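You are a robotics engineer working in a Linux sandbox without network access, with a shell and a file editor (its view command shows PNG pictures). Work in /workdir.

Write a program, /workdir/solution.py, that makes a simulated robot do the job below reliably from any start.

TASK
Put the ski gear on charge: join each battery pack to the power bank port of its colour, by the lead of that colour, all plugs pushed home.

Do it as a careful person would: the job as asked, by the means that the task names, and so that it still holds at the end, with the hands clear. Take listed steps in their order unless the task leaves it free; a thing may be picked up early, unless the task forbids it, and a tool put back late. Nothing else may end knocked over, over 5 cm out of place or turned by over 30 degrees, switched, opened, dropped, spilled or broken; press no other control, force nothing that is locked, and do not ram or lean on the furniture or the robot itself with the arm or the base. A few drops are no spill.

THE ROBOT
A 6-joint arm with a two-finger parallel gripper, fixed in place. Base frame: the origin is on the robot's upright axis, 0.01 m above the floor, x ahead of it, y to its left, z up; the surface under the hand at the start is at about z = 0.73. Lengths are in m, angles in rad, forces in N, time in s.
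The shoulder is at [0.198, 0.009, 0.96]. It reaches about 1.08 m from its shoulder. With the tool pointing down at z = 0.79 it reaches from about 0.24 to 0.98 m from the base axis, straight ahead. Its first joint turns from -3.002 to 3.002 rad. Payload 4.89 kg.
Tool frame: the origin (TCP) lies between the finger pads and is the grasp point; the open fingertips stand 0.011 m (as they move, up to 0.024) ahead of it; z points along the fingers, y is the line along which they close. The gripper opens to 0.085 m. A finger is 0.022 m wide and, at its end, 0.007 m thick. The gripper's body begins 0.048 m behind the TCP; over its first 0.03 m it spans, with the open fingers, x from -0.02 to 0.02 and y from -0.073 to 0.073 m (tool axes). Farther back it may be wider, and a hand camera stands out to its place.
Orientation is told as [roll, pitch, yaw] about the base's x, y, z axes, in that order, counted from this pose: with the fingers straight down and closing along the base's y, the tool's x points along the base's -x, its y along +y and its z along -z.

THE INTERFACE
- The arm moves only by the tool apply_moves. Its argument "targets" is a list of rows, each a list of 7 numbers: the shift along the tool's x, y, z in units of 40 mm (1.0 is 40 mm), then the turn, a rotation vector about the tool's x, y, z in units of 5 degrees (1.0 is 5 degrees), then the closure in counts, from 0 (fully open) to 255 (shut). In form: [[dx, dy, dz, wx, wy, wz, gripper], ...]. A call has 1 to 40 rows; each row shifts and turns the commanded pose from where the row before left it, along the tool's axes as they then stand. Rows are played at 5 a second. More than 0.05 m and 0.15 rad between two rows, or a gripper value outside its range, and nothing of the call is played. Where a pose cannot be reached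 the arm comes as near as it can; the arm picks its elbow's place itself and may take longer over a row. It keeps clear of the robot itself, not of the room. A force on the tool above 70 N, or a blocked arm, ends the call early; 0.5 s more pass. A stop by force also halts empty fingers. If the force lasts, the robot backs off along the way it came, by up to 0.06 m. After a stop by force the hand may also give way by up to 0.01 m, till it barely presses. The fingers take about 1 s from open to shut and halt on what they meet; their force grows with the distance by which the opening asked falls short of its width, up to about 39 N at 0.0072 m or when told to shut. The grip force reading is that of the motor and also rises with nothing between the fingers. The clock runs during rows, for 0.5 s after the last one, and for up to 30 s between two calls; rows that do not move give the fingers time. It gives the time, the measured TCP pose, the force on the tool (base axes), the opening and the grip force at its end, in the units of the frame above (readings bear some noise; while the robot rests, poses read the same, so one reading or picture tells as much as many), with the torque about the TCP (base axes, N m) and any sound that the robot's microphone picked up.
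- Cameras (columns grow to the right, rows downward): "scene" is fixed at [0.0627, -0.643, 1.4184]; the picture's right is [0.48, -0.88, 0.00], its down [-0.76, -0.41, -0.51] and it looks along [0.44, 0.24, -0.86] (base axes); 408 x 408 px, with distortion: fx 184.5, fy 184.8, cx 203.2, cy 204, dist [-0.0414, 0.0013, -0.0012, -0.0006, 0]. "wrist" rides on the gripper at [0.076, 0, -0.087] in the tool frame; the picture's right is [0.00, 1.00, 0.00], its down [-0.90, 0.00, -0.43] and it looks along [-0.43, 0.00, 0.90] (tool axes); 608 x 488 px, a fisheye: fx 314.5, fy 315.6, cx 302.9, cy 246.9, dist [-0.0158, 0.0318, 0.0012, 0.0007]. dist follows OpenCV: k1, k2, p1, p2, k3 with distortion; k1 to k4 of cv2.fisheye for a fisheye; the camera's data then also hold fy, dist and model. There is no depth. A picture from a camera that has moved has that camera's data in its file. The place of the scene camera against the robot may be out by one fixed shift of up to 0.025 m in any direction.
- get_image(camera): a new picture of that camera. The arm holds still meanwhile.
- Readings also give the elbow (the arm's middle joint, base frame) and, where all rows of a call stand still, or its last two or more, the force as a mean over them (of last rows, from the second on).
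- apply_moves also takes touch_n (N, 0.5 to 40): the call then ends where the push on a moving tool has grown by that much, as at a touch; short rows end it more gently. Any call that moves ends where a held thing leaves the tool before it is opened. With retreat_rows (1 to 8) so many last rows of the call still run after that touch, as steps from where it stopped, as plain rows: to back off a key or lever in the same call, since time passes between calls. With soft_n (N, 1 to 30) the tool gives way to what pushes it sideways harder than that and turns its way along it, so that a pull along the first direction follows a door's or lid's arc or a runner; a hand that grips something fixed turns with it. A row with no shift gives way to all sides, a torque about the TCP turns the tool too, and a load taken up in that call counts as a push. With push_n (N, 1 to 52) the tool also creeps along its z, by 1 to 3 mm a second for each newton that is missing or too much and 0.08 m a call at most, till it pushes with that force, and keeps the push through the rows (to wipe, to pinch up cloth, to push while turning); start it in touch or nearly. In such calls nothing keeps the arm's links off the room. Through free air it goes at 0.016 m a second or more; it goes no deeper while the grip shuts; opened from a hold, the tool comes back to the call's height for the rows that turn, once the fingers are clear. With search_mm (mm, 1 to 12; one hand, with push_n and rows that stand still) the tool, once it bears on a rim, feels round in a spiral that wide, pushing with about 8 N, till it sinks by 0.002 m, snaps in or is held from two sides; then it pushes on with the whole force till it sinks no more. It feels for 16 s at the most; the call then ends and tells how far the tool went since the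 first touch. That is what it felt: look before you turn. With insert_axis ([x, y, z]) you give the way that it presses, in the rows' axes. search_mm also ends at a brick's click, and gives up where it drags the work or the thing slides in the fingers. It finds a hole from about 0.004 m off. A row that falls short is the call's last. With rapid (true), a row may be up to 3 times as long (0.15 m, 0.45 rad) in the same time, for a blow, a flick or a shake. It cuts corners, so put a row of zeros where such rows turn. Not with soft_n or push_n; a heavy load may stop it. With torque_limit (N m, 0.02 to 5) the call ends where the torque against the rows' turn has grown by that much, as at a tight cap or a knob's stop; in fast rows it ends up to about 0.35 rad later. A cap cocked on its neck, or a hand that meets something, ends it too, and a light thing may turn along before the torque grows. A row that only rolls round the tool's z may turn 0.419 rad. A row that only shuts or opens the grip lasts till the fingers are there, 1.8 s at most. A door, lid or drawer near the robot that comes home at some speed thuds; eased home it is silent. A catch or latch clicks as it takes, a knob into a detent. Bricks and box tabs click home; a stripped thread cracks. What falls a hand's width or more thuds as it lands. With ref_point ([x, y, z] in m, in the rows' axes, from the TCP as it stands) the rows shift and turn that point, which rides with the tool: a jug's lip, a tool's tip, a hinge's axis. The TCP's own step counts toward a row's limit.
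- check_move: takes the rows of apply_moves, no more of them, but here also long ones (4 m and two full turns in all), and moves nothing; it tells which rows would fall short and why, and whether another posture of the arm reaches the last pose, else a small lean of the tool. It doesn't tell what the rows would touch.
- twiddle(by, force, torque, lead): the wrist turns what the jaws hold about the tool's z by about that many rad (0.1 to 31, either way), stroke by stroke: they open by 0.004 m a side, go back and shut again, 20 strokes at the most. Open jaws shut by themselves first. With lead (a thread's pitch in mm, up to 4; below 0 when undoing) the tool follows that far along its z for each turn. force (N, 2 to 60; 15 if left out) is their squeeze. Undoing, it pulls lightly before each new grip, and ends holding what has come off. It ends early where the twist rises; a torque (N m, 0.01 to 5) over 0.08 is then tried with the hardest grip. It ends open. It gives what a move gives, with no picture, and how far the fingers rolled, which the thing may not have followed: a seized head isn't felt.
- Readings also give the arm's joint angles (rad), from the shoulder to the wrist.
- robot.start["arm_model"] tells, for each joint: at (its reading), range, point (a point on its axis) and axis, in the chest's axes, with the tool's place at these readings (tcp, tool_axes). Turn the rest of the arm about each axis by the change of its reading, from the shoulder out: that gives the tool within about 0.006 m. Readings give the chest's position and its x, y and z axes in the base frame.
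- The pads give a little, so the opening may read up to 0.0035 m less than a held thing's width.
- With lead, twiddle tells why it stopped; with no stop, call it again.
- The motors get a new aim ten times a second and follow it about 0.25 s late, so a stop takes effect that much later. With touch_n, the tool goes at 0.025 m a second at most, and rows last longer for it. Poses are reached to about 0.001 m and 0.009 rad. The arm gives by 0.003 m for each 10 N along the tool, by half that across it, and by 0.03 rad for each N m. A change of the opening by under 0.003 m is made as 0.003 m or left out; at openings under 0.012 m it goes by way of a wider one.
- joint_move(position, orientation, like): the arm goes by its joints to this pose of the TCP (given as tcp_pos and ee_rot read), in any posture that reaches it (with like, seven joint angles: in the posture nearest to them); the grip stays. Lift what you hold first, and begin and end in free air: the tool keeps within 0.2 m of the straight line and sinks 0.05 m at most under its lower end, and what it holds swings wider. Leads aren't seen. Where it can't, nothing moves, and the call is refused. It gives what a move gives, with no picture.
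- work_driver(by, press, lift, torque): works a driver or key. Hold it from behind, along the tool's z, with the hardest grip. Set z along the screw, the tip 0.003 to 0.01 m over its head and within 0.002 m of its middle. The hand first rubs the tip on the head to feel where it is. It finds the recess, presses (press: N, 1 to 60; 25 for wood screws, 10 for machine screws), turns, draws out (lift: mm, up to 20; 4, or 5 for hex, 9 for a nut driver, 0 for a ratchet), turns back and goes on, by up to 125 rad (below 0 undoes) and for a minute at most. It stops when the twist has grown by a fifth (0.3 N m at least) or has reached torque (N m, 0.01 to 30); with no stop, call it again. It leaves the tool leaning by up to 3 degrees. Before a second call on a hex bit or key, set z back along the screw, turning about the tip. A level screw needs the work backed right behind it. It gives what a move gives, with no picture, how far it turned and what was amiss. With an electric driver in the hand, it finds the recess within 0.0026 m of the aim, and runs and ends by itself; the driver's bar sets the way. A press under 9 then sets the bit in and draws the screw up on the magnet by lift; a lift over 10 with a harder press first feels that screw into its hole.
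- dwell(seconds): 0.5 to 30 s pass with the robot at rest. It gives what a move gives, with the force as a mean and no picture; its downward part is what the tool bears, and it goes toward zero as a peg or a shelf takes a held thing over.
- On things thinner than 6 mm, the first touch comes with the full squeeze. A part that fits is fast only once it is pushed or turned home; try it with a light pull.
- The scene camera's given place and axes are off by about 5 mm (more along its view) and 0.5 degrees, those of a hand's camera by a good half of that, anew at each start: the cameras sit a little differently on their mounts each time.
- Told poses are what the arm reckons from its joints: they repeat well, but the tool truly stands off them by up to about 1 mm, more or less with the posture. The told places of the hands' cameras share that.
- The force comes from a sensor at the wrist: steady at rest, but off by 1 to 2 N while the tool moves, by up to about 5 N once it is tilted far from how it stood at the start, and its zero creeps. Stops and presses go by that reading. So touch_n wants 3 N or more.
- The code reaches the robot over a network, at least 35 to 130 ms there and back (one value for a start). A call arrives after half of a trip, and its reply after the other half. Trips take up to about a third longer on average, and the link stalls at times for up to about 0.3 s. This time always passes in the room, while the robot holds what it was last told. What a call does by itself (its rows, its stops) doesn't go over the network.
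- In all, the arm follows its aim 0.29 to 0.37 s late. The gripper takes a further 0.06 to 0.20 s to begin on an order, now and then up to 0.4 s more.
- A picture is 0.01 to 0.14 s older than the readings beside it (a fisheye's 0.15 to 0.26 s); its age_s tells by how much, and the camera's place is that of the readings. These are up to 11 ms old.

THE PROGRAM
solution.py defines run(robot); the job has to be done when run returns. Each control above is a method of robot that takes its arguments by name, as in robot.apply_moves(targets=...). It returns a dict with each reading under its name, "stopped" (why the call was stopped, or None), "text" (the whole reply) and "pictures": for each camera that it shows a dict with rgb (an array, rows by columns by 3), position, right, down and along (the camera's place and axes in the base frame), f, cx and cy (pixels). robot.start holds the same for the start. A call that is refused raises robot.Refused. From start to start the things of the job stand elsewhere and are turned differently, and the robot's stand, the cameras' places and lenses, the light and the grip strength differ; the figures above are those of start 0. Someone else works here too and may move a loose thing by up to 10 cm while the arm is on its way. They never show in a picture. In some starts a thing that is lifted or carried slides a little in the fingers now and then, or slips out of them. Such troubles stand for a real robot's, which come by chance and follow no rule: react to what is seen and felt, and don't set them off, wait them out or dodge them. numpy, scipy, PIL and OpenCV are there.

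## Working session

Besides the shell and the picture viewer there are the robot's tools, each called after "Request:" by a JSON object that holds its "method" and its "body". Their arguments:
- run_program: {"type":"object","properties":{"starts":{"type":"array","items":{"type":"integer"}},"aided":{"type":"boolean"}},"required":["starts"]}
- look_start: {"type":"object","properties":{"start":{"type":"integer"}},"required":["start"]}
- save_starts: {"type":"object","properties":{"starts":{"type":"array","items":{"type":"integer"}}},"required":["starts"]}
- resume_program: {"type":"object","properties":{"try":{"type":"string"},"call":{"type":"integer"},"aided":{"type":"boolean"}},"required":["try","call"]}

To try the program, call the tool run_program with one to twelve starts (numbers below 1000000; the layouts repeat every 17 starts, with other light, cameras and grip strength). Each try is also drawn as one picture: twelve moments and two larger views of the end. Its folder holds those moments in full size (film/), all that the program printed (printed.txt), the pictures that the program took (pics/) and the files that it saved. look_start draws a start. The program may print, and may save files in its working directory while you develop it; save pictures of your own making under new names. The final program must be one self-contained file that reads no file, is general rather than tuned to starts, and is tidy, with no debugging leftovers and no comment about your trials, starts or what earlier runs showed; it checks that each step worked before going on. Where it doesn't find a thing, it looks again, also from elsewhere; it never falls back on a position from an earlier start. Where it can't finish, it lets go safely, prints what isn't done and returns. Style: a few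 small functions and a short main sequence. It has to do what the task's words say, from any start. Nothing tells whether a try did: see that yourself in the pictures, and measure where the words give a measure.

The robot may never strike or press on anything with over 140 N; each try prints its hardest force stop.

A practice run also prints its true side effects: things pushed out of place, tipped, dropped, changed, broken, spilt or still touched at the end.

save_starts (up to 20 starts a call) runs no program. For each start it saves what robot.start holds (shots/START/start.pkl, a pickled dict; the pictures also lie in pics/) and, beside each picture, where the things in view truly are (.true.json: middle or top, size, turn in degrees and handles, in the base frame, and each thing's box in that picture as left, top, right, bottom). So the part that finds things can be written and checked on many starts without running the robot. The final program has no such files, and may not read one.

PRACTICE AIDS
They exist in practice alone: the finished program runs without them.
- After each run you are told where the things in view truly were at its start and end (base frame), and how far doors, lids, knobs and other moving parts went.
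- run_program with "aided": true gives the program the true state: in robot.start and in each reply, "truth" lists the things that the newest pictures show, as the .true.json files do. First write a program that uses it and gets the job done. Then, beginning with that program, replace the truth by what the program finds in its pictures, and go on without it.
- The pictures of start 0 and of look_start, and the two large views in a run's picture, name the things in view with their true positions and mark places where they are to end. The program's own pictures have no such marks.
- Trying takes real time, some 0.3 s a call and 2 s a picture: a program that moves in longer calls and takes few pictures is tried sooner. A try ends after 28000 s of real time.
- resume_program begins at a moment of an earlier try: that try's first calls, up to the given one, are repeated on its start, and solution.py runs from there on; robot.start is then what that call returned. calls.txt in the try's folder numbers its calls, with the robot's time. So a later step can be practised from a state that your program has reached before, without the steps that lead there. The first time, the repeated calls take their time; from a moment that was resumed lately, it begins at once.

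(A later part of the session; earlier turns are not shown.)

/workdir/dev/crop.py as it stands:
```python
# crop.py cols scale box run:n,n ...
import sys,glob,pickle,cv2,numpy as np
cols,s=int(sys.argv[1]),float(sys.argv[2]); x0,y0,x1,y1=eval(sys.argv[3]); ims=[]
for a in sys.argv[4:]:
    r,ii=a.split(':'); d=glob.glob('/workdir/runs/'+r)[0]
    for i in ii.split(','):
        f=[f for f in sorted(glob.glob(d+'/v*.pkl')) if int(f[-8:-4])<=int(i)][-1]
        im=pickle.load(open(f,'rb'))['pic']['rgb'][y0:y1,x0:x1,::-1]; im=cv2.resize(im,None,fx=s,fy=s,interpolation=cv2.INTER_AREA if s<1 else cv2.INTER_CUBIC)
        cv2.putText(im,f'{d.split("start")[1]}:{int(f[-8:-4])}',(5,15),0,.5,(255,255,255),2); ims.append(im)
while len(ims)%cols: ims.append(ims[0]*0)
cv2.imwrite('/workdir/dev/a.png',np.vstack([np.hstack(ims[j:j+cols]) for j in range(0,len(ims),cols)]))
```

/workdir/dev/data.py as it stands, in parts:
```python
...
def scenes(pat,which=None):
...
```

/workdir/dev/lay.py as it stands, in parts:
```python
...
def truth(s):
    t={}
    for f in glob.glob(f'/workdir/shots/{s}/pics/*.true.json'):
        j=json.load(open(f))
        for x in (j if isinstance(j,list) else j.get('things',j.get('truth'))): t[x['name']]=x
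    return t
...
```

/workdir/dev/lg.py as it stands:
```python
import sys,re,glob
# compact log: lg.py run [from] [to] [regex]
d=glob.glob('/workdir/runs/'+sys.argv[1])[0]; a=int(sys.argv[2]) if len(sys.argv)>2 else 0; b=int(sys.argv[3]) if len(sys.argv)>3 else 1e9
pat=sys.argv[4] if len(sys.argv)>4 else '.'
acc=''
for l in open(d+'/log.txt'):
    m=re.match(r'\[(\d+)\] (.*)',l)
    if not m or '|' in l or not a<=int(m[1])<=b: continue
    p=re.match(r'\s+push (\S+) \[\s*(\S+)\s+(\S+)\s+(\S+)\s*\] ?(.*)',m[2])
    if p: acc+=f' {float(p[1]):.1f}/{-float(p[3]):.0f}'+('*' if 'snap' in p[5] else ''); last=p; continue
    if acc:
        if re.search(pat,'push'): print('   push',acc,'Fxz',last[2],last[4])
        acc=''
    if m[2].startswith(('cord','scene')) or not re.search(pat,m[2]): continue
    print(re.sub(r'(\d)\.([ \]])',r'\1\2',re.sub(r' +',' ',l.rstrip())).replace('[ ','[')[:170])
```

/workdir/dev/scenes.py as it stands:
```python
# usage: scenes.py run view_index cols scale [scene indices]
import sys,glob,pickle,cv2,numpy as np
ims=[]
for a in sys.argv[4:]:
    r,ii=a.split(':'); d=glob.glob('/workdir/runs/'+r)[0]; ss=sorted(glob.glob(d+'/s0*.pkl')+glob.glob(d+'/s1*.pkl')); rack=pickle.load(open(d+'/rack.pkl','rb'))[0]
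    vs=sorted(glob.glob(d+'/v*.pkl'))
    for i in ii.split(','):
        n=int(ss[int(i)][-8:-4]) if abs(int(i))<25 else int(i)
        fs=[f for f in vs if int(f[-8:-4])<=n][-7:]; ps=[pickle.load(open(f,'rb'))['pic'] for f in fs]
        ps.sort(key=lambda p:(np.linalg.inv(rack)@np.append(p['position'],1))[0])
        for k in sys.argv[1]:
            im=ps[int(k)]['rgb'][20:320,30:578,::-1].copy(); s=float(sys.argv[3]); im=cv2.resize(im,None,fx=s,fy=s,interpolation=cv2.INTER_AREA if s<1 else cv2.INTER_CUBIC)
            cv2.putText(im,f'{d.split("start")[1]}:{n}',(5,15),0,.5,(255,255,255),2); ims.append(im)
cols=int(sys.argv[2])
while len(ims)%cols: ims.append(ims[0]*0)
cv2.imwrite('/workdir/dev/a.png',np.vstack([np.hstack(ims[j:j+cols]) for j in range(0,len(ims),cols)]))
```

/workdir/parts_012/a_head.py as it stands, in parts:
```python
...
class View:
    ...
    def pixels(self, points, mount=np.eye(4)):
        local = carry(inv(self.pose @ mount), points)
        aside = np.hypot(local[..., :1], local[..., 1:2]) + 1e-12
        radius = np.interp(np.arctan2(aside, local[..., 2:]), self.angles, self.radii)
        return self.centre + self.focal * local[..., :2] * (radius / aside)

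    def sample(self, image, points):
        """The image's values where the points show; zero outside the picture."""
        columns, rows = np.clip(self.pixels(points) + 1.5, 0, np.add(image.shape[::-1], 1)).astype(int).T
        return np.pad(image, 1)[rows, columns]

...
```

Request:
{"method": "run_program", "body": {"starts": [0,1,4,5,10,11,12,13,14,15], "aided": true}}

```text
start 0: the program ran to its end; ended at 1137 s after 626 calls; force stops 0; side effects: none; picture: runs/013_start0/film.png
truly, at the start (base frame, m): red charging lead middle [0.652, -0.309, 0.734]; red flat plug middle [0.736, -0.363, 0.736], turned -141.0 degrees; red round plug middle [0.706, -0.399, 0.736], turned -137.0 degrees; orange charging lead middle [0.819, -0.198, 0.733]; orange flat plug middle [0.831, -0.299, 0.736], turned 174.0 degrees; orange round plug middle [0.786, -0.294, 0.736], turned 174.0 degrees; yellow charging lead middle [0.616, -0.268, 0.733]; yellow flat plug middle [0.646, -0.364, 0.736], turned -171.0 degrees; yellow round plug middle [0.601, -0.369, 0.736], turned -175.0 degrees; blue charging lead middle [0.515, -0.276, 0.733]; blue flat plug middle [0.562, -0.366, 0.736], turned -166.0 degrees; blue round plug middle [0.517, -0.378, 0.736], turned -166.0 degrees; green charging lead middle [0.47, -0.341, 0.733]; green flat plug middle [0.478, -0.445, 0.736], turned 158.0 degrees; green round plug middle [0.435, -0.428, 0.736], turned 158.0 degrees; carousel post middle [0.218, -0.6, 0.81], turned -167.0 degrees
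truly, at the end (base frame, m): red charging lead middle [0.748, -0.357, 0.756]; red flat plug middle [0.642, -0.446, 0.775], turned -167.0 degrees; red round plug middle [0.88, -0.39, 0.775], turned 12.0 degrees; orange charging lead middle [0.727, -0.347, 0.758]; orange flat plug middle [0.675, -0.439, 0.775], turned -167.0 degrees; orange round plug middle [0.817, -0.405, 0.775], turned -166.0 degrees; yellow charging lead middle [0.643, -0.378, 0.766]; yellow flat plug middle [0.608, -0.454, 0.776], turned -167.0 degrees; yellow round plug middle [0.754, -0.42, 0.775], turned -166.0 degrees; blue charging lead middle [0.479, -0.386, 0.755]; blue flat plug middle [0.542, -0.47, 0.775], turned -167.0 degrees; blue round plug middle [0.462, -0.489, 0.775], turned -167.0 degrees; green charging lead middle [0.462, -0.402, 0.754]; green flat plug middle [0.575, -0.462, 0.775], turned -167.0 degrees; green round plug middle [0.399, -0.504, 0.775], turned -167.0 degrees; shortbread middle [1.005, -0.292, 0.74], turned -80.0 degrees
seated 10

start 1: the program ran to its end; ended at 1271 s after 675 calls; force stops 0; side effects: none; picture: runs/013_start1/film.png
truly, at the start (base frame, m): red charging lead middle [0.553, -0.497, 0.748]; red flat plug middle [0.583, -0.594, 0.751], turned -176.0 degrees; red round plug middle [0.537, -0.597, 0.752], turned -176.0 degrees; orange charging lead middle [0.737, -0.543, 0.748]; orange flat plug middle [0.725, -0.644, 0.751], turned 160.0 degrees; orange round plug middle [0.681, -0.629, 0.752], turned 160.0 degrees; yellow charging lead middle [0.462, -0.506, 0.748]; yellow flat plug middle [0.496, -0.601, 0.751], turned -173.0 degrees; yellow round plug middle [0.451, -0.607, 0.752], turned -173.0 degrees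; blue charging lead middle [0.364, -0.52, 0.749]; blue flat plug middle [0.375, -0.621, 0.751], turned 174.0 degrees; blue round plug middle [0.329, -0.616, 0.752], turned 174.0 degrees; green charging lead middle [0.355, -0.458, 0.749]; green flat plug middle [0.302, -0.545, 0.752], turned 134.0 degrees; green round plug middle [0.268, -0.512, 0.752], turned 135.0 degrees
truly, at the end (base frame, m): red charging lead middle [0.598, -0.613, 0.773]; red flat plug middle [0.469, -0.664, 0.791], turned 175.0 degrees; red round plug middle [0.713, -0.686, 0.791], turned -40.0 degrees; orange charging lead middle [0.572, -0.602, 0.783]; orange flat plug middle [0.503, -0.667, 0.791], turned 173.0 degrees; orange round plug middle [0.648, -0.68, 0.79], turned 176.0 degrees; yellow charging lead middle [0.519, -0.59, 0.77]; yellow flat plug middle [0.435, -0.661, 0.79], turned 175.0 degrees; yellow round plug middle [0.584, -0.674, 0.791], turned 175.0 degrees; blue charging lead middle [0.337, -0.556, 0.772]; blue flat plug middle [0.367, -0.655, 0.791], turned 175.0 degrees; blue round plug middle [0.285, -0.648, 0.791], turned 175.0 degrees; green charging lead middle [0.32, -0.566, 0.769]; green flat plug middle [0.401, -0.658, 0.791], turned 175.0 degrees; green round plug middle [0.22, -0.642, 0.791], turned 175.0 degrees; shortbread middle [0.862, -0.631, 0.756], turned -98.0 degrees
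seated 10

start 4: the program ran to its end; ended at 1064 s after 586 calls; force stops 0; side effects: none; picture: runs/013_start4/film.png
truly, at the start (base frame, m): red charging lead middle [0.433, -0.541, 0.744]; red flat plug middle [0.415, -0.641, 0.747], turned 157.0 degrees; red round plug middle [0.373, -0.623, 0.747], turned 157.0 degrees; orange charging lead middle [0.565, -0.609, 0.744]; orange flat plug middle [0.536, -0.707, 0.747], turned 151.0 degrees; orange round plug middle [0.496, -0.684, 0.747], turned 151.0 degrees; yellow charging lead middle [0.287, -0.527, 0.744]; yellow flat plug middle [0.322, -0.622, 0.747], turned -173.0 degrees; yellow round plug middle [0.277, -0.628, 0.747], turned -173.0 degrees; blue charging lead middle [0.173, -0.525, 0.744]; blue flat plug middle [0.199, -0.623, 0.747], turned -178.0 degrees; blue round plug middle [0.153, -0.625, 0.747], turned -178.0 degrees; green charging lead middle [0.1, -0.47, 0.744]; green flat plug middle [0.095, -0.571, 0.747], turned 164.0 degrees; green round plug middle [0.051, -0.558, 0.747], turned 164.0 degrees; forest scene leaflet middle [0.107, -0.849, 0.874], turned -14.0 degrees
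truly, at the end (base frame, m): red charging lead middle [0.401, -0.651, 0.773]; red flat plug middle [0.265, -0.682, 0.786], turned 166.0 degrees; red round plug middle [0.504, -0.742, 0.786], turned -15.0 degrees; orange charging lead middle [0.395, -0.629, 0.773]; orange flat plug middle [0.299, -0.691, 0.786], turned 165.0 degrees; orange round plug middle [0.441, -0.726, 0.786], turned -30.0 degrees; yellow charging lead middle [0.322, -0.617, 0.772]; yellow flat plug middle [0.232, -0.674, 0.786], turned 166.0 degrees; yellow round plug middle [0.378, -0.711, 0.786], turned 167.0 degrees; blue charging lead middle [0.149, -0.555, 0.766]; blue flat plug middle [0.166, -0.658, 0.787], turned 166.0 degrees; blue round plug middle [0.087, -0.638, 0.786], turned 166.0 degrees; green charging lead middle [0.131, -0.562, 0.765]; green flat plug middle [0.199, -0.666, 0.786], turned 166.0 degrees; green round plug middle [0.024, -0.623, 0.786], turned 166.0 degrees; shortbread middle [0.659, -0.711, 0.751], turned -107.0 degrees
seated 10

start 5: the program ran to its end; ended at 1227 s after 672 calls; force stops 0; side effects: none; picture: runs/013_start5/film.png
truly, at the start (base frame, m): red charging lead middle [0.422, -0.474, 0.738]; red flat plug middle [0.42, -0.575, 0.741], turned 166.0 degrees; red round plug middle [0.375, -0.564, 0.742], turned 166.0 degrees; orange charging lead middle [0.586, -0.544, 0.738]; orange flat plug middle [0.54, -0.635, 0.741], turned 140.0 degrees; orange round plug middle [0.505, -0.605, 0.742], turned 140.0 degrees; yellow charging lead middle [0.283, -0.511, 0.738]; yellow flat plug middle [0.295, -0.609, 0.741], turned -180.0 degrees; yellow round plug middle [0.249, -0.61, 0.742], turned -180.0 degrees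; blue charging lead middle [0.219, -0.422, 0.739]; blue flat plug middle [0.247, -0.525, 0.741], turned -175.0 degrees; blue round plug middle [0.202, -0.516, 0.742], turned -175.0 degrees; green charging lead middle [0.162, -0.423, 0.739]; green flat plug middle [0.156, -0.522, 0.741], turned 163.0 degrees; green round plug middle [0.111, -0.514, 0.742], turned 162.0 degrees; forest scene leaflet middle [0.123, -0.813, 0.869], turned -13.0 degrees
truly, at the end (base frame, m): red charging lead middle [0.411, -0.611, 0.774]; red flat plug middle [0.278, -0.644, 0.781], turned 167.0 degrees; red round plug middle [0.517, -0.697, 0.781], turned 120.0 degrees; orange charging lead middle [0.399, -0.586, 0.767]; orange flat plug middle [0.311, -0.651, 0.781], turned 167.0 degrees; orange round plug middle [0.454, -0.683, 0.781], turned 168.0 degrees; yellow charging lead middle [0.426, -0.55, 0.76]; yellow flat plug middle [0.334, -0.504, 0.744], turned 73.0 degrees; yellow round plug middle [0.391, -0.669, 0.781], turned 168.0 degrees; blue charging lead middle [0.159, -0.521, 0.761]; blue flat plug middle [0.178, -0.621, 0.781], turned 167.0 degrees; blue round plug middle [0.098, -0.604, 0.781], turned 168.0 degrees; green charging lead middle [0.142, -0.527, 0.759]; green flat plug middle [0.211, -0.629, 0.781], turned 168.0 degrees; green round plug middle [0.034, -0.59, 0.781], turned 167.0 degrees; carousel post middle [-0.17, -0.598, 0.815], turned 167.0 degrees
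seated 9

start 10: the program ran to its end; ended at 1078 s after 615 calls; force stops 0; side effects: none; picture: runs/013_start10/film.png
truly, at the start (base frame, m): red charging lead middle [0.674, -0.37, 0.738]; red flat plug middle [0.674, -0.473, 0.739], turned 165.0 degrees; red round plug middle [0.63, -0.46, 0.74], turned 171.0 degrees; orange charging lead middle [0.696, -0.364, 0.738]; orange round plug middle [0.753, -0.453, 0.74], turned -135.0 degrees; yellow charging lead middle [0.545, -0.395, 0.736]; yellow flat plug middle [0.576, -0.492, 0.739], turned -175.0 degrees; yellow round plug middle [0.53, -0.496, 0.74], turned -175.0 degrees; blue charging lead middle [0.436, -0.393, 0.736]; blue flat plug middle [0.472, -0.489, 0.739], turned -172.0 degrees; blue round plug middle [0.426, -0.495, 0.74], turned -172.0 degrees; green charging lead middle [0.321, -0.46, 0.736]; green flat plug middle [0.345, -0.559, 0.739], turned -179.0 degrees; green round plug middle [0.299, -0.56, 0.74], turned -179.0 degrees
truly, at the end (base frame, m): red charging lead middle [0.675, -0.454, 0.766]; red flat plug middle [0.566, -0.542, 0.779], turned -169.0 degrees; red round plug middle [0.806, -0.492, 0.779], turned 11.0 degrees; orange charging lead middle [0.659, -0.437, 0.765]; orange flat plug middle [0.599, -0.534, 0.778], turned -170.0 degrees; orange round plug middle [0.742, -0.504, 0.779], turned 103.0 degrees; yellow charging lead middle [0.589, -0.458, 0.765]; yellow flat plug middle [0.532, -0.548, 0.779], turned -168.0 degrees; yellow round plug middle [0.679, -0.518, 0.779], turned -168.0 degrees; blue charging lead middle [0.405, -0.477, 0.758]; blue flat plug middle [0.465, -0.562, 0.779], turned -168.0 degrees; blue round plug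 middle [0.385, -0.579, 0.779], turned -168.0 degrees; green charging lead middle [0.392, -0.491, 0.757]; green flat plug middle [0.499, -0.555, 0.778], turned -168.0 degrees; green round plug middle [0.322, -0.592, 0.779], turned -169.0 degrees; shortbread middle [0.933, -0.397, 0.744], turned -81.0 degrees
seated 10

start 11: the program ran to its end; ended at 1427 s after 721 calls; force stops 0; side effects: none; picture: runs/013_start11/film.png
truly, at the start (base frame, m): red charging lead middle [0.364, -0.634, 0.746]; red flat plug middle [0.373, -0.735, 0.749], turned 172.0 degrees; red round plug middle [0.327, -0.729, 0.75], turned 172.0 degrees; orange charging lead middle [0.498, -0.725, 0.746]; orange flat plug middle [0.514, -0.825, 0.749], turned 176.0 degrees; orange round plug middle [0.468, -0.823, 0.75], turned 176.0 degrees; yellow charging lead middle [0.282, -0.659, 0.746]; yellow flat plug middle [0.282, -0.76, 0.749], turned 167.0 degrees; yellow round plug middle [0.237, -0.75, 0.75], turned 167.0 degrees; blue charging lead middle [0.176, -0.657, 0.746]; blue flat plug middle [0.171, -0.749, 0.749], turned 175.0 degrees; blue round plug middle [0.126, -0.746, 0.75], turned 175.0 degrees; green charging lead middle [0.253, -0.568, 0.744]; green flat plug middle [0.23, -0.667, 0.749], turned 154.0 degrees; green round plug middle [0.189, -0.647, 0.75], turned 154.0 degrees; carousel post middle [-0.199, -0.782, 0.823], turned 168.0 degrees
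truly, at the end (base frame, m): red charging lead middle [0.38, -0.798, 0.781]; red flat plug middle [0.25, -0.821, 0.789], turned 167.0 degrees; red round plug middle [0.49, -0.871, 0.789], turned 169.0 degrees; orange charging lead middle [0.495, -0.724, 0.758]; orange flat plug middle [0.609, -0.738, 0.749], turned -152.0 degrees; orange round plug middle [0.427, -0.858, 0.789], turned 168.0 degrees; yellow charging lead middle [0.399, -0.754, 0.758]; yellow flat plug middle [0.303, -0.746, 0.749], turned 80.0 degrees; yellow round plug middle [0.363, -0.844, 0.789], turned 169.0 degrees; blue charging lead middle [0.125, -0.706, 0.768]; blue flat plug middle [0.149, -0.799, 0.789], turned 170.0 degrees; blue round plug middle [0.069, -0.784, 0.789], turned 168.0 degrees; green charging lead middle [0.11, -0.706, 0.766]; green flat plug middle [0.183, -0.807, 0.789], turned 169.0 degrees; green round plug middle [0.006, -0.77, 0.789], turned 168.0 degrees; shortbread middle [0.644, -0.834, 0.754], turned -105.0 degrees
seated 7

start 12: the program ran to its end; ended at 1642 s after 913 calls; force stops 0; side effects: none; picture: runs/013_start12/film.png
truly, at the start (base frame, m): red charging lead middle [0.512, -0.571, 0.748]; red flat plug middle [0.552, -0.664, 0.751], turned -170.0 degrees; red round plug middle [0.507, -0.673, 0.751], turned -170.0 degrees; orange charging lead middle [0.607, -0.542, 0.747]; orange flat plug middle [0.669, -0.623, 0.751], turned -155.0 degrees; orange round plug middle [0.627, -0.642, 0.751], turned -155.0 degrees; yellow charging lead middle [0.438, -0.643, 0.748]; yellow flat plug middle [0.466, -0.741, 0.751], turned -177.0 degrees; yellow round plug middle [0.42, -0.744, 0.751], turned -177.0 degrees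; blue charging lead middle [0.344, -0.64, 0.748]; blue flat plug middle [0.377, -0.737, 0.751], turned -174.0 degrees; blue round plug middle [0.331, -0.742, 0.751], turned -174.0 degrees; green charging lead middle [0.276, -0.628, 0.748]; green flat plug middle [0.282, -0.729, 0.751], turned 170.0 degrees; green round plug middle [0.237, -0.722, 0.751], turned 170.0 degrees; finial nut middle [-0.09, -0.661, 0.757], turned -2.0 degrees
truly, at the end (base frame, m): red charging lead middle [0.545, -0.691, 0.763]; red flat plug middle [0.455, -0.772, 0.79], turned 178.0 degrees; red round plug middle [0.563, -0.627, 0.754], turned 14.0 degrees; orange charging lead middle [0.568, -0.692, 0.784]; orange flat plug middle [0.49, -0.774, 0.79], turned 177.0 degrees; orange round plug middle [0.636, -0.778, 0.791], turned 73.0 degrees; yellow charging lead middle [0.572, -0.66, 0.782]; yellow flat plug middle [0.472, -0.665, 0.755], turned 171.0 degrees; yellow round plug middle [0.571, -0.777, 0.79], turned 178.0 degrees; blue charging lead middle [0.315, -0.672, 0.77]; blue flat plug middle [0.353, -0.769, 0.79], turned 178.0 degrees; blue round plug middle [0.271, -0.766, 0.79], turned 178.0 degrees; green charging lead middle [0.3, -0.682, 0.77]; green flat plug middle [0.387, -0.77, 0.79], turned 178.0 degrees; green round plug middle [0.207, -0.764, 0.79], turned 178.0 degrees; nougat middle [0.85, -0.625, 0.755], turned -89.0 degrees
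seated 8

start 13: the program ran to its end; ended at 1162 s after 623 calls; force stops 0; side effects: none; picture: runs/013_start13/film.png
truly, at the start (base frame, m): red charging lead middle [0.503, -0.468, 0.736]; red flat plug middle [0.522, -0.568, 0.739], turned 178.0 degrees; red round plug middle [0.476, -0.567, 0.74], turned 178.0 degrees; orange charging lead middle [0.682, -0.544, 0.736]; yellow charging lead middle [0.482, -0.544, 0.737]; yellow flat plug middle [0.522, -0.64, 0.739], turned -178.0 degrees; yellow round plug middle [0.476, -0.642, 0.74], turned -178.0 degrees; blue charging lead middle [0.414, -0.503, 0.736]; blue flat plug middle [0.391, -0.602, 0.739], turned 154.0 degrees; blue round plug middle [0.349, -0.582, 0.74], turned 154.0 degrees; green charging lead middle [0.239, -0.5, 0.736]; green flat plug middle [0.267, -0.598, 0.739], turned -177.0 degrees; green round plug middle [0.221, -0.6, 0.74], turned -177.0 degrees
truly, at the end (base frame, m): red charging lead middle [0.555, -0.445, 0.737]; red flat plug middle [0.599, -0.55, 0.739], turned -170.0 degrees; red round plug middle [0.469, -0.524, 0.74], turned 145.0 degrees; orange charging lead middle [0.567, -0.614, 0.766]; orange round plug middle [0.654, -0.687, 0.778], turned 178.0 degrees; yellow charging lead middle [0.585, -0.435, 0.735]; yellow flat plug middle [0.571, -0.535, 0.739], turned 161.0 degrees; yellow round plug middle [0.627, -0.518, 0.74], turned -163.0 degrees; blue charging lead middle [0.338, -0.578, 0.758]; blue flat plug middle [0.371, -0.674, 0.779], turned 177.0 degrees; blue round plug middle [0.289, -0.671, 0.779], turned 178.0 degrees; green charging lead middle [0.319, -0.587, 0.757]; green flat plug middle [0.405, -0.676, 0.778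], turned 178.0 degrees; green round plug middle [0.224, -0.668, 0.779], turned 178.0 degrees; nougat middle [0.869, -0.535, 0.744], turned -90.0 degrees; shortbread middle [0.865, -0.629, 0.744], turned -96.0 degrees
seated 5

start 14: the program ran to its end; ended at 1100 s after 620 calls; force stops 0; side effects: none; picture: runs/013_start14/film.png
truly, at the start (base frame, m): red charging lead middle [0.313, -0.586, 0.747]; red flat plug middle [0.372, -0.669, 0.75], turned -158.0 degrees; red round plug middle [0.329, -0.686, 0.751], turned -157.0 degrees; orange charging lead middle [0.522, -0.611, 0.747]; orange flat plug middle [0.48, -0.704, 0.75], turned 143.0 degrees; orange round plug middle [0.443, -0.676, 0.751], turned 143.0 degrees; yellow charging lead middle [0.292, -0.643, 0.748]; yellow flat plug middle [0.295, -0.745, 0.75], turned 169.0 degrees; yellow round plug middle [0.25, -0.736, 0.751], turned 169.0 degrees; blue charging lead middle [0.193, -0.629, 0.747]; blue flat plug middle [0.203, -0.73, 0.75], turned 173.0 degrees; blue round plug middle [0.158, -0.725, 0.751], turned 173.0 degrees; green charging lead middle [0.118, -0.557, 0.747]; green flat plug middle [0.116, -0.658, 0.75], turned 166.0 degrees; green round plug middle [0.071, -0.647, 0.751], turned 166.0 degrees
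truly, at the end (base frame, m): red charging lead middle [0.385, -0.765, 0.779]; red flat plug middle [0.255, -0.79, 0.79], turned 168.0 degrees; red round plug middle [0.496, -0.838, 0.79], turned 169.0 degrees; orange charging lead middle [0.381, -0.732, 0.784]; orange flat plug middle [0.288, -0.797, 0.79], turned 169.0 degrees; orange round plug middle [0.432, -0.825, 0.79], turned -32.0 degrees; yellow charging lead middle [0.388, -0.713, 0.778]; yellow flat plug middle [0.373, -0.805, 0.754], turned 160.0 degrees; yellow round plug middle [0.368, -0.813, 0.79], turned 169.0 degrees; blue charging lead middle [0.128, -0.669, 0.769]; blue flat plug middle [0.154, -0.771, 0.789], turned 169.0 degrees; blue round plug middle [0.074, -0.755, 0.79], turned 169.0 degrees; green charging lead middle [0.114, -0.676, 0.768]; green flat plug middle [0.188, -0.777, 0.789], turned 169.0 degrees; green round plug middle [0.01, -0.743, 0.79], turned 169.0 degrees; shortbread middle [0.649, -0.799, 0.755], turned -104.0 degrees
seated 9

start 15: the program ran to its end; ended at 1270 s after 646 calls; force stops 0; side effects: none; picture: runs/013_start15/film.png
truly, at the start (base frame, m): red charging lead middle [0.576, -0.367, 0.744]; red flat plug middle [0.623, -0.458, 0.747], turned -166.0 degrees; red round plug middle [0.578, -0.469, 0.748], turned -166.0 degrees; orange charging lead middle [0.682, -0.388, 0.744]; orange flat plug middle [0.73, -0.478, 0.747], turned -165.0 degrees; orange round plug middle [0.686, -0.49, 0.748], turned -165.0 degrees; yellow charging lead middle [0.491, -0.382, 0.744]; yellow flat plug middle [0.501, -0.483, 0.747], turned 173.0 degrees; yellow round plug middle [0.455, -0.478, 0.748], turned 173.0 degrees; blue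 charging lead middle [0.364, -0.386, 0.744]; blue flat plug middle [0.414, -0.475, 0.747], turned -164.0 degrees; blue round plug middle [0.37, -0.488, 0.748], turned -164.0 degrees; green charging lead middle [0.283, -0.382, 0.744]; green flat plug middle [0.327, -0.473, 0.747], turned -167.0 degrees; green round plug middle [0.283, -0.483, 0.748], turned -167.0 degrees
truly, at the end (base frame, m): red charging lead middle [0.489, -0.407, 0.781]; red flat plug middle [0.496, -0.543, 0.786], turned -176.0 degrees; red round plug middle [0.551, -0.355, 0.748], turned 81.0 degrees; orange charging lead middle [0.7, -0.385, 0.756]; orange flat plug middle [0.804, -0.372, 0.747], turned -140.0 degrees; orange round plug middle [0.677, -0.533, 0.786], turned -177.0 degrees; yellow charging lead middle [0.473, -0.304, 0.743]; yellow flat plug middle [0.514, -0.397, 0.747], turned -176.0 degrees; yellow round plug middle [0.439, -0.408, 0.748], turned 178.0 degrees; blue charging lead middle [0.373, -0.306, 0.743]; blue flat plug middle [0.406, -0.4, 0.747], turned -172.0 degrees; blue round plug middle [0.366, -0.408, 0.748], turned -170.0 degrees; green charging lead middle [0.334, -0.467, 0.767]; green flat plug middle [0.428, -0.547, 0.786], turned -176.0 degrees; green round plug middle [0.248, -0.558, 0.787], turned -177.0 degrees
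seated 4
```

```bash
cd /workdir/dev && cat > sm.py <<'EOF'
import sys,re,glob
num=lambda s:[float(x) for x in re.findall(r'-?\d+\.?\d*(?:e-?\d+)?',s)]
for d in sorted(glob.glob('/workdir/runs/'+sys.argv[1]),key=lambda d:int(d.split('start')[-1])):
    out=[]
    for l in open(d+'/log.txt'):
        m=re.match(r'\[(\d+)\] +(\S+) (.*)',l)
        if not m: continue
        w=m[3].split()
        if m[2]=='scene': out.append(f'|{m[1]}')
        elif m[2]=='astray' and w[0]!='10': out.append(f'only{w[0]}')
        elif m[2]=='shift': out.append(f'>{w[0][0]}{w[1][0]}'+(f'({w[-1]})' if float(w[-1])>50 else ''))
        elif m[2]=='==': c=int(w[w.index('crowd')+1]); out.append(f'{w[0][0]}{w[1][0]}'+(f'({c})' if c>30 else ''))
        elif m[2]=='before': out.append('.')
        elif m[2]=='after': out.append('IN')
        elif m[2] in('FAILED','HEARD'): out.append('<'+m[3].replace('the plug ','')[:26]+'>')
        elif m[2]=='real': out.append('cpu'+w[-1])
        elif 'out of reach' in l: out.append('R!')
    print(d.split('start')[-1]+':',' '.join(out).replace(' . IN','+').replace(' |','|'))
EOF
python sm.py '013*'
```

```text
0: |32 >rf >or >gr >bf >yr|96 >rr >of >gf >br <something is under the fin> >yf <is no longer there>|149 >gr >br|184|198 rf rr+|238 rr+|279 gf gr+|320 gf+|360 of or+|403 or+|444 br bf+|483 bf(32)+|523 yr yf(435)+|563 yf(421) >yf(421)|586 yf+|626 cpu61.32
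1: R!|32 >rf >or >gr >yr >bf R!|96 >rr >of >yf >br >gf R!|160 R!|174 rr rf <sits askew> R!|201 rr rf+ R!|241 rr+ R!|284 gf gr+ R!|324 gr+ R!|366 of or+ R!|408 of(43)+ R!|448 br(272) bf(928) >bf(928) R!|471 bf br(39) .+ R!|530 br <something is under the fin> R!|550 br+ R!|590 yr yf+ R!|632 yf(35)+ R!|675 cpu56.52
4: |32 >rr >yr >bf >gr >or|96 >rf >yf >br >of >gf|160|174 rr rf+|217 rr+|259 gf gr+|299 gf+|340 or of+|381 or+|423 bf br+|464 bf+|505 yr yf+|546 yf(38)+|586 cpu49.77
5: |32 >rr >or >gr >yf >br|96 >rf >of >yr >gf|150 >yf(715)|173|187 rr rf+|227 rr+|268 gr gf+|308 gr+|349 of or+|389 of(34)+|429 br bf+|469 br(153) >br(153)|492 br+|532 yr yf+|571 yf(62) >yf(62)|594 yf <is not in the fingers>|620 yf <is not in the fingers>|646 yf(33) <is not in the fingers>|672 cpu66.17
10: |34 >rr >yr >gf >bf >of|99 >gr >br >yf >or >rf <is no longer there>|157 >yr|182|196 rf rr+|237 rr+|278 gr gf+|317 gf .+|374 of or+|416 or+|456 bf br+|495 bf+|534 yr yf+|575 yf+|615 cpu57.68
11: R!|32 >rf >or >bf >yf >gr R!|96 >of >yr >br R!|140 >rr(123) R!|163 >bf(203) R!|186 >br(248) R!|209 >br(293) R!|232 >br(267) R!|255 rr rf+ R!|296 rr+ R!|337 gr gf+ R!|377 gr+ R!|418 of or+ R!|458 <none found green> R!|472 of(60) >of(60) R!|495 of(80) >of(80) R!|518 of(297) >of(297) R!|541 of(272) >of(272) R!|564 bf(267) br >bf(267) R!|588 bf br(62)+ R!|629 br(107) >br(107) R!|653 br+ R!|694 yr yf+ cpu86.22
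12: R! R!|32 >gf >rf >yr >br R! R!|86 >rr >gr >br >yf R! R!|140 >bf >yr R! R!|174 >br(234) R! R!|197 >br(228) R! R!|220 >br(235) R! R!|243 >br(212) R! R!|266 rr rf+ R! R!|306 rr . R! R! R! R! . R! R! . R! R! R! <did not go in> R! R!|402 rr . R! R! R! . R! R! R! R! . R! R! R! <did not go in> R! R!|498 rr R! <the hand cannot get there> R! R!|515 rr R! <the hand cannot get there> R! R!|532 gr gf(240)+ R! R!|571 gf(32)+ R! R!|610 or of+ R! R!|650 or . .+ R! R!|735 bf br(188) >br(188) R! R!|758 br bf+ R! R!|798 bf+ R! R!|837 yr(165) yf(264) >yr(165) R! R!|860 yr yf+ R! R!|901 yf <is not in the fingers> cpu85.85
13: R!|32 >or >yr >gf >br R!|86 >or >bf >gr R!|130 >of R!|154 >rr(326) R!|177 >yf(791) R!|200 >yr(418) R!|223 >yr R! <the hand cannot get there> R! R!|240 rr rf(803) >rf(803) <the cord is hidden> R!|256 rr rf(811) >rf(811) <the cord is hidden> R! R!|272 rr rf(838) >rf(838) <the cord is hidden> R!|288 rr rf(887) >rf(887) <the cord is hidden> R! R!|304 rr rf(841) >rf(841) <the cord is hidden> R!|320 gr gf+ R!|360 gr+ R!|402 <none found green> R!|416 of or+ R!|456 of+ R!|496 bf br(69)+ R!|537 br(237) >br(237) R!|560 <none found orange> R!|574 br+ R!|614 yr(325) yf(1128) >yr(325) cpu87.57
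14: R!|32 >of >yr >gr >br >rf R!|96 >bf >yf >rr R!|140 >gf <something is under the fin> R!|160 >gf R!|184 R!|198 rr rf+ R!|240 rr+ R!|281 gr gf+ R!|320 gf+ R!|360 of or+ R!|400 or+ R!|440 br(65) bf >br(65) R!|463 br bf+ R!|502 bf(70) >bf(70) R!|525 bf+ R!|565 yr yf(305)+ R!|606 <none found yellow> R!|620 cpu67.21
15: |32 >rr >or >yr >bf >gf|96 >rf >of >br >yf >gr|160|174 rr rf+|215 rr . <sits askew>|264 rr . <sits askew>|314 rr . <sits askew>|364 rr(54) >rr(54)|387 gr gf+|427 gr+|467 <none found green>|481 of or+|522 of(75) >of(75)|545 of(62) >of(62)|568 of(56) >of(56)|591 of(406) >of(406)|614 br bf(836) >bf(836)|637 br bf(127) >bf(127) cpu61.84
```

```bash
cd /workdir/dev && python scenes.py 3 3 0.85 '013_start13:32,86,154,177,223,240' '013_start11:32,140,163,255' '013_start12:86,140,174,266' '013_start4:174'
```

```text
(no output)
```

View /workdir/dev/a.png

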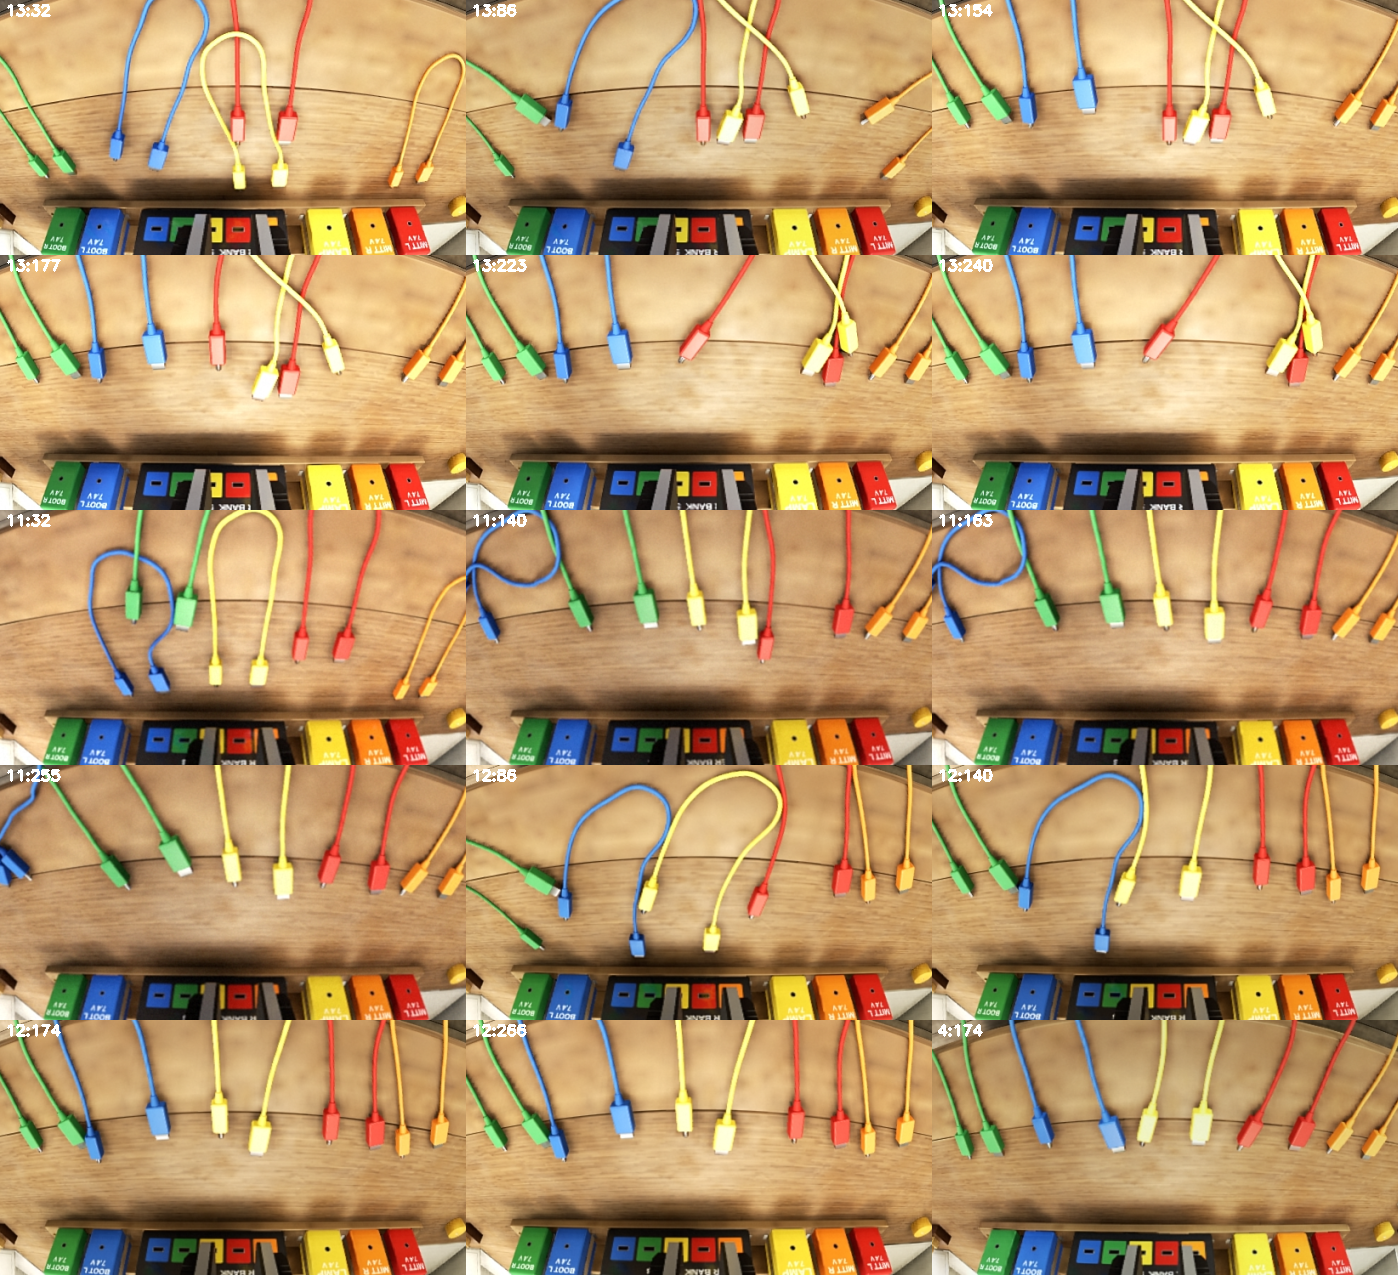

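```bash
cd /workdir/dev && for a in "15 215 314" "1 174 201" "1 471 530" "10 317 374" "12 650 735" "5 594 620"; do set -- $a; echo "-- $a"; python lg.py 013_start$1 $2 $(($3-1)) 'held|before|push|grip|==' | cut -c1-140; done; cat > t.py <<'EOF'
from data import *
for r,n in (('013_start11',458),('013_start13',402),('013_start13',560),('013_start15',467)):
  for sc in scenes(r,[n]):
    for k,p in sc.sockets.items():
      if k in sc.truth and np.linalg.norm(sc.truth[k][:3,3]-p)<.02 and k not in sc.seated:
        q=p[None]-S.INWARD*.03
        print(sc.name,k,(np.linalg.norm(sc.clouds[k[0]]-q,axis=1)<.005).sum(),[(int(v.sample(v.unhidden,q)[0]),int(v.sample(v.masks[k[0]],q)[0]),*v.pixels(q)[0].astype(int).tolist()) for v in sc.views if v.sample(v.unhidden&~v.masks[k[0]],q)[0]])
EOF
python t.py;  python crop.py 6 1.2 210,150,400,400 013_start15:223,225,246 013_start1:182 013_start5:596,602
```

```text
-- 15 215 314
[215] == red round 0.07736 [-85 -158.2 6.8][1 1 64] crowd 0 true [-1.6 1.3 0.1][-0 -1 -91]
[220] grip 0.012 round
[223] held 0.07057 [0.6 0 0.7][0 0 -0] true [-1.6 0.1 -1.5][-12 14 -87]
[225] before [-0 -4.6 -1.7][1 0 99] [0.68 -5.95 3.2 ]
   push  0.0/-0 0.0/4 0.1/10 0.2/14 0.3/20 0.4/25 0.5/29 1.1/32 2.5/32 4.9/32 6.9/32 8.9/32 11.1/32 13.2/32 14.5/34 14.6/39 Fxz 3.39 2.5
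[246] held 0.1709 [0.2 0 -6.6][0 0 -0] true [-1.3 -13.7 8.7][-23 15 -84]
[264] == red round 0.07636 [-71.4 -164.9 7.3][-2 0 65] crowd 2 true [-1.6 1.2 0.6][-3 2 -90]
[269] grip 0.012 round
[272] held 0.06936 [0.5 -0 0.1][0 0 -0] true [-1.8 0.7 -0.7][-17 15 -87]
[274] before [-1.9 -3.8 -0.6][-4 0 -86] [0.32 -7.13 2.8 ]
   push  0.0/-0 0.1/6 0.2/10 0.3/14 0.4/19 0.6/24 0.6/28 0.9/31 3.1/31 5.7/31 8.0/30 10.6/29 12.5/28 15.0/26 15.1/32 15.1/36 Fxz 2.37 3.4
[296] held 0.3671 [0.1 0 -10 ][0 0 -0] true [-1.7 -11.5 12.7][-38 18 -78]
-- 1 174 201
[174] == red round 0.08508 [-86.7 -165.8 6.4][1 0 -0] crowd 0 true [-0.1 -0.8 -1.1][-1 -0 0]
[174] == red flat 0.05418 [-148.7 -151.2 5.5][1 0 11] crowd 15 true [0.3 -1.8 -1.2][-1 -0 -0]
[180] grip 0.0167 flat
[183] held 0.03171 [-0.4 0 -2.5][0 0 0] true [0.3 -0 -2.2][0 -0 -0]
-- 1 471 530
[471] == blue flat 0.06444 [119 -166.7 6.2][3 1 8] crowd 4 true [0.1 -1.8 -1.8][-3 -1 -0]
[471] == blue round 0.06966 [144.9 -124 6.7][1 -0 28] crowd 39 true [-0.4 -0.9 -1.4][-1 0 1]
[476] grip 0.0167 flat
[479] held 0.1734 [-0.6 0 -1.5][0 0 0] true [0.3 -2.7 -0.5][-3 -0 0]
[481] before [-1 -5.3 -2.4][-3 0 1] [2.09 -0.92 0.1 ]
   push  0.0/-0 2.0/-0 4.1/0 4.5/4 4.6/10 4.8/17 5.0/23 5.1/27 5.3/32 5.7/36 6.0/41 Fxz 0.29 4.3
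[497] held 0.1932 [-0.7 0 -1.5][0 -0 -0] true [0.6 -3 -0.2][-3 0 0]
[499] before [-0.1 -4.2 -0.4][-3 0 0] [1.66 -0.66 -0.4 ]
   push  0.0/-0 1.9/-0 3.4/-0 5.2/3 6.1/5 7.1/8 8.0/10 9.1/14 10.9/15 13.2/14* 13.4/18* 13.4/27* Fxz 1.84 2.9
-- 10 317 374
[317] == green flat 0.1319 [131.8 -126.7 7.1][4 16 54] crowd 0 true [0.9 -0.1 -1.1][-4 -16 -2]
[322] grip 0.0168 flat
[325] held 0.05093 [-0 0 -2][0 0 -0] true [0.2 0.2 -0.8][-1 -0 0]
[327] before [0.2 -1.4 -2.2][-1 0 0] [-0.77 1.69 -0.1 ]
   push  0.0/-0 1.9/1 1.9/6 2.1/12 2.2/19 2.2/25 2.3/27 2.4/33 3.1/38 Fxz 1.01 2.7
[341] held 0.05752 [0.2 0 -1.3][0 -0 0] true [-0.7 1.3 -1.6][1 -0 0]
[343] before [-0.8 -1.2 -1.2][1 -0 0] [-0.72 1.48 -0.1 ]
   push  0.0/-0 1.8/1 3.0/4 3.6/7 4.4/10 5.5/13 6.5/17 6.7/21 11.0/14* 11.2/21* 11.3/26* 11.4/33* Fxz 2.01 1.
-- 12 650 735
[650] == orange round 0.09222 [-168.6 -154.7 4.9][1 1 64] crowd 1 true [0.9 1.2 0.8][0 1 153]
[655] grip 0.012 round
[658] held 0.09067 [-0.1 0 -0.3][0 -0 -0] true [-1.1 -0.9 -0.2][-18 15 -85]
[660] before [-1.1 -2.8 -0.2][-4 0 -98] [-0.59 -0.22 0.1 ]
   push  0.0/-0 2.2/-0 3.9/-0 5.2/2 5.5/9 5.9/13 8.5/12 9.1/15 10.0/19 10.1/24 10.2/28 12.2/29 12.3/36 12.4/39 Fxz 2.76 1.8
[679] held 0.06562 [-0.4 0 -0.3][0 0 0] true [-0.2 -1.9 0.3][-18 15 -88]
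[681] before [-1 -3.7 1.8][-4 0 -106] [-0.81 0.37 0.2 ]
   push  0.0/-0 2.4/0 4.1/-0 5.3/3 6.4/5 7.6/8 8.7/10 9.1/16 10.1/19 10.4/24 10.6/28 12.6/29 12.7/36 12.8/39 Fxz 2.78 1.8
[700] held 0.09759 [-0.1 0 -0.2][0 -0 0] true [-0.3 -1.8 -0.2][-19 15 -90]
[702] before [0 -3.5 -1.2][-4 0 -112] [-0.72 0.58 -0.1 ]
   push  0.0/-0 2.2/0 4.3/1 5.1/4 5.5/9 5.9/13 6.4/17 9.3/15 9.8/18 10.3/24 10.5/28 13.2/28* 13.4/31* 13.7/39* Fxz 3.17 2.8
-- 5 594 620
[594] == yellow flat 0.1906 [-18.7 -164.3 9 ][1 -4 -75] crowd 26 true [-0.1 -0.8 -1.7][-3 3 -21]
[599] grip 0.0111 flat
013_start11:458 ('green', 'flat') 32 [(1, 0, 347, 280)]
013_start13:402 ('green', 'round') 35 []
013_start13:560 ('orange', 'flat') 35 [(1, 0, 344, 273)]
013_start13:560 ('green', 'round') 18 []
013_start15:467 ('green', 'round') 35 []
```

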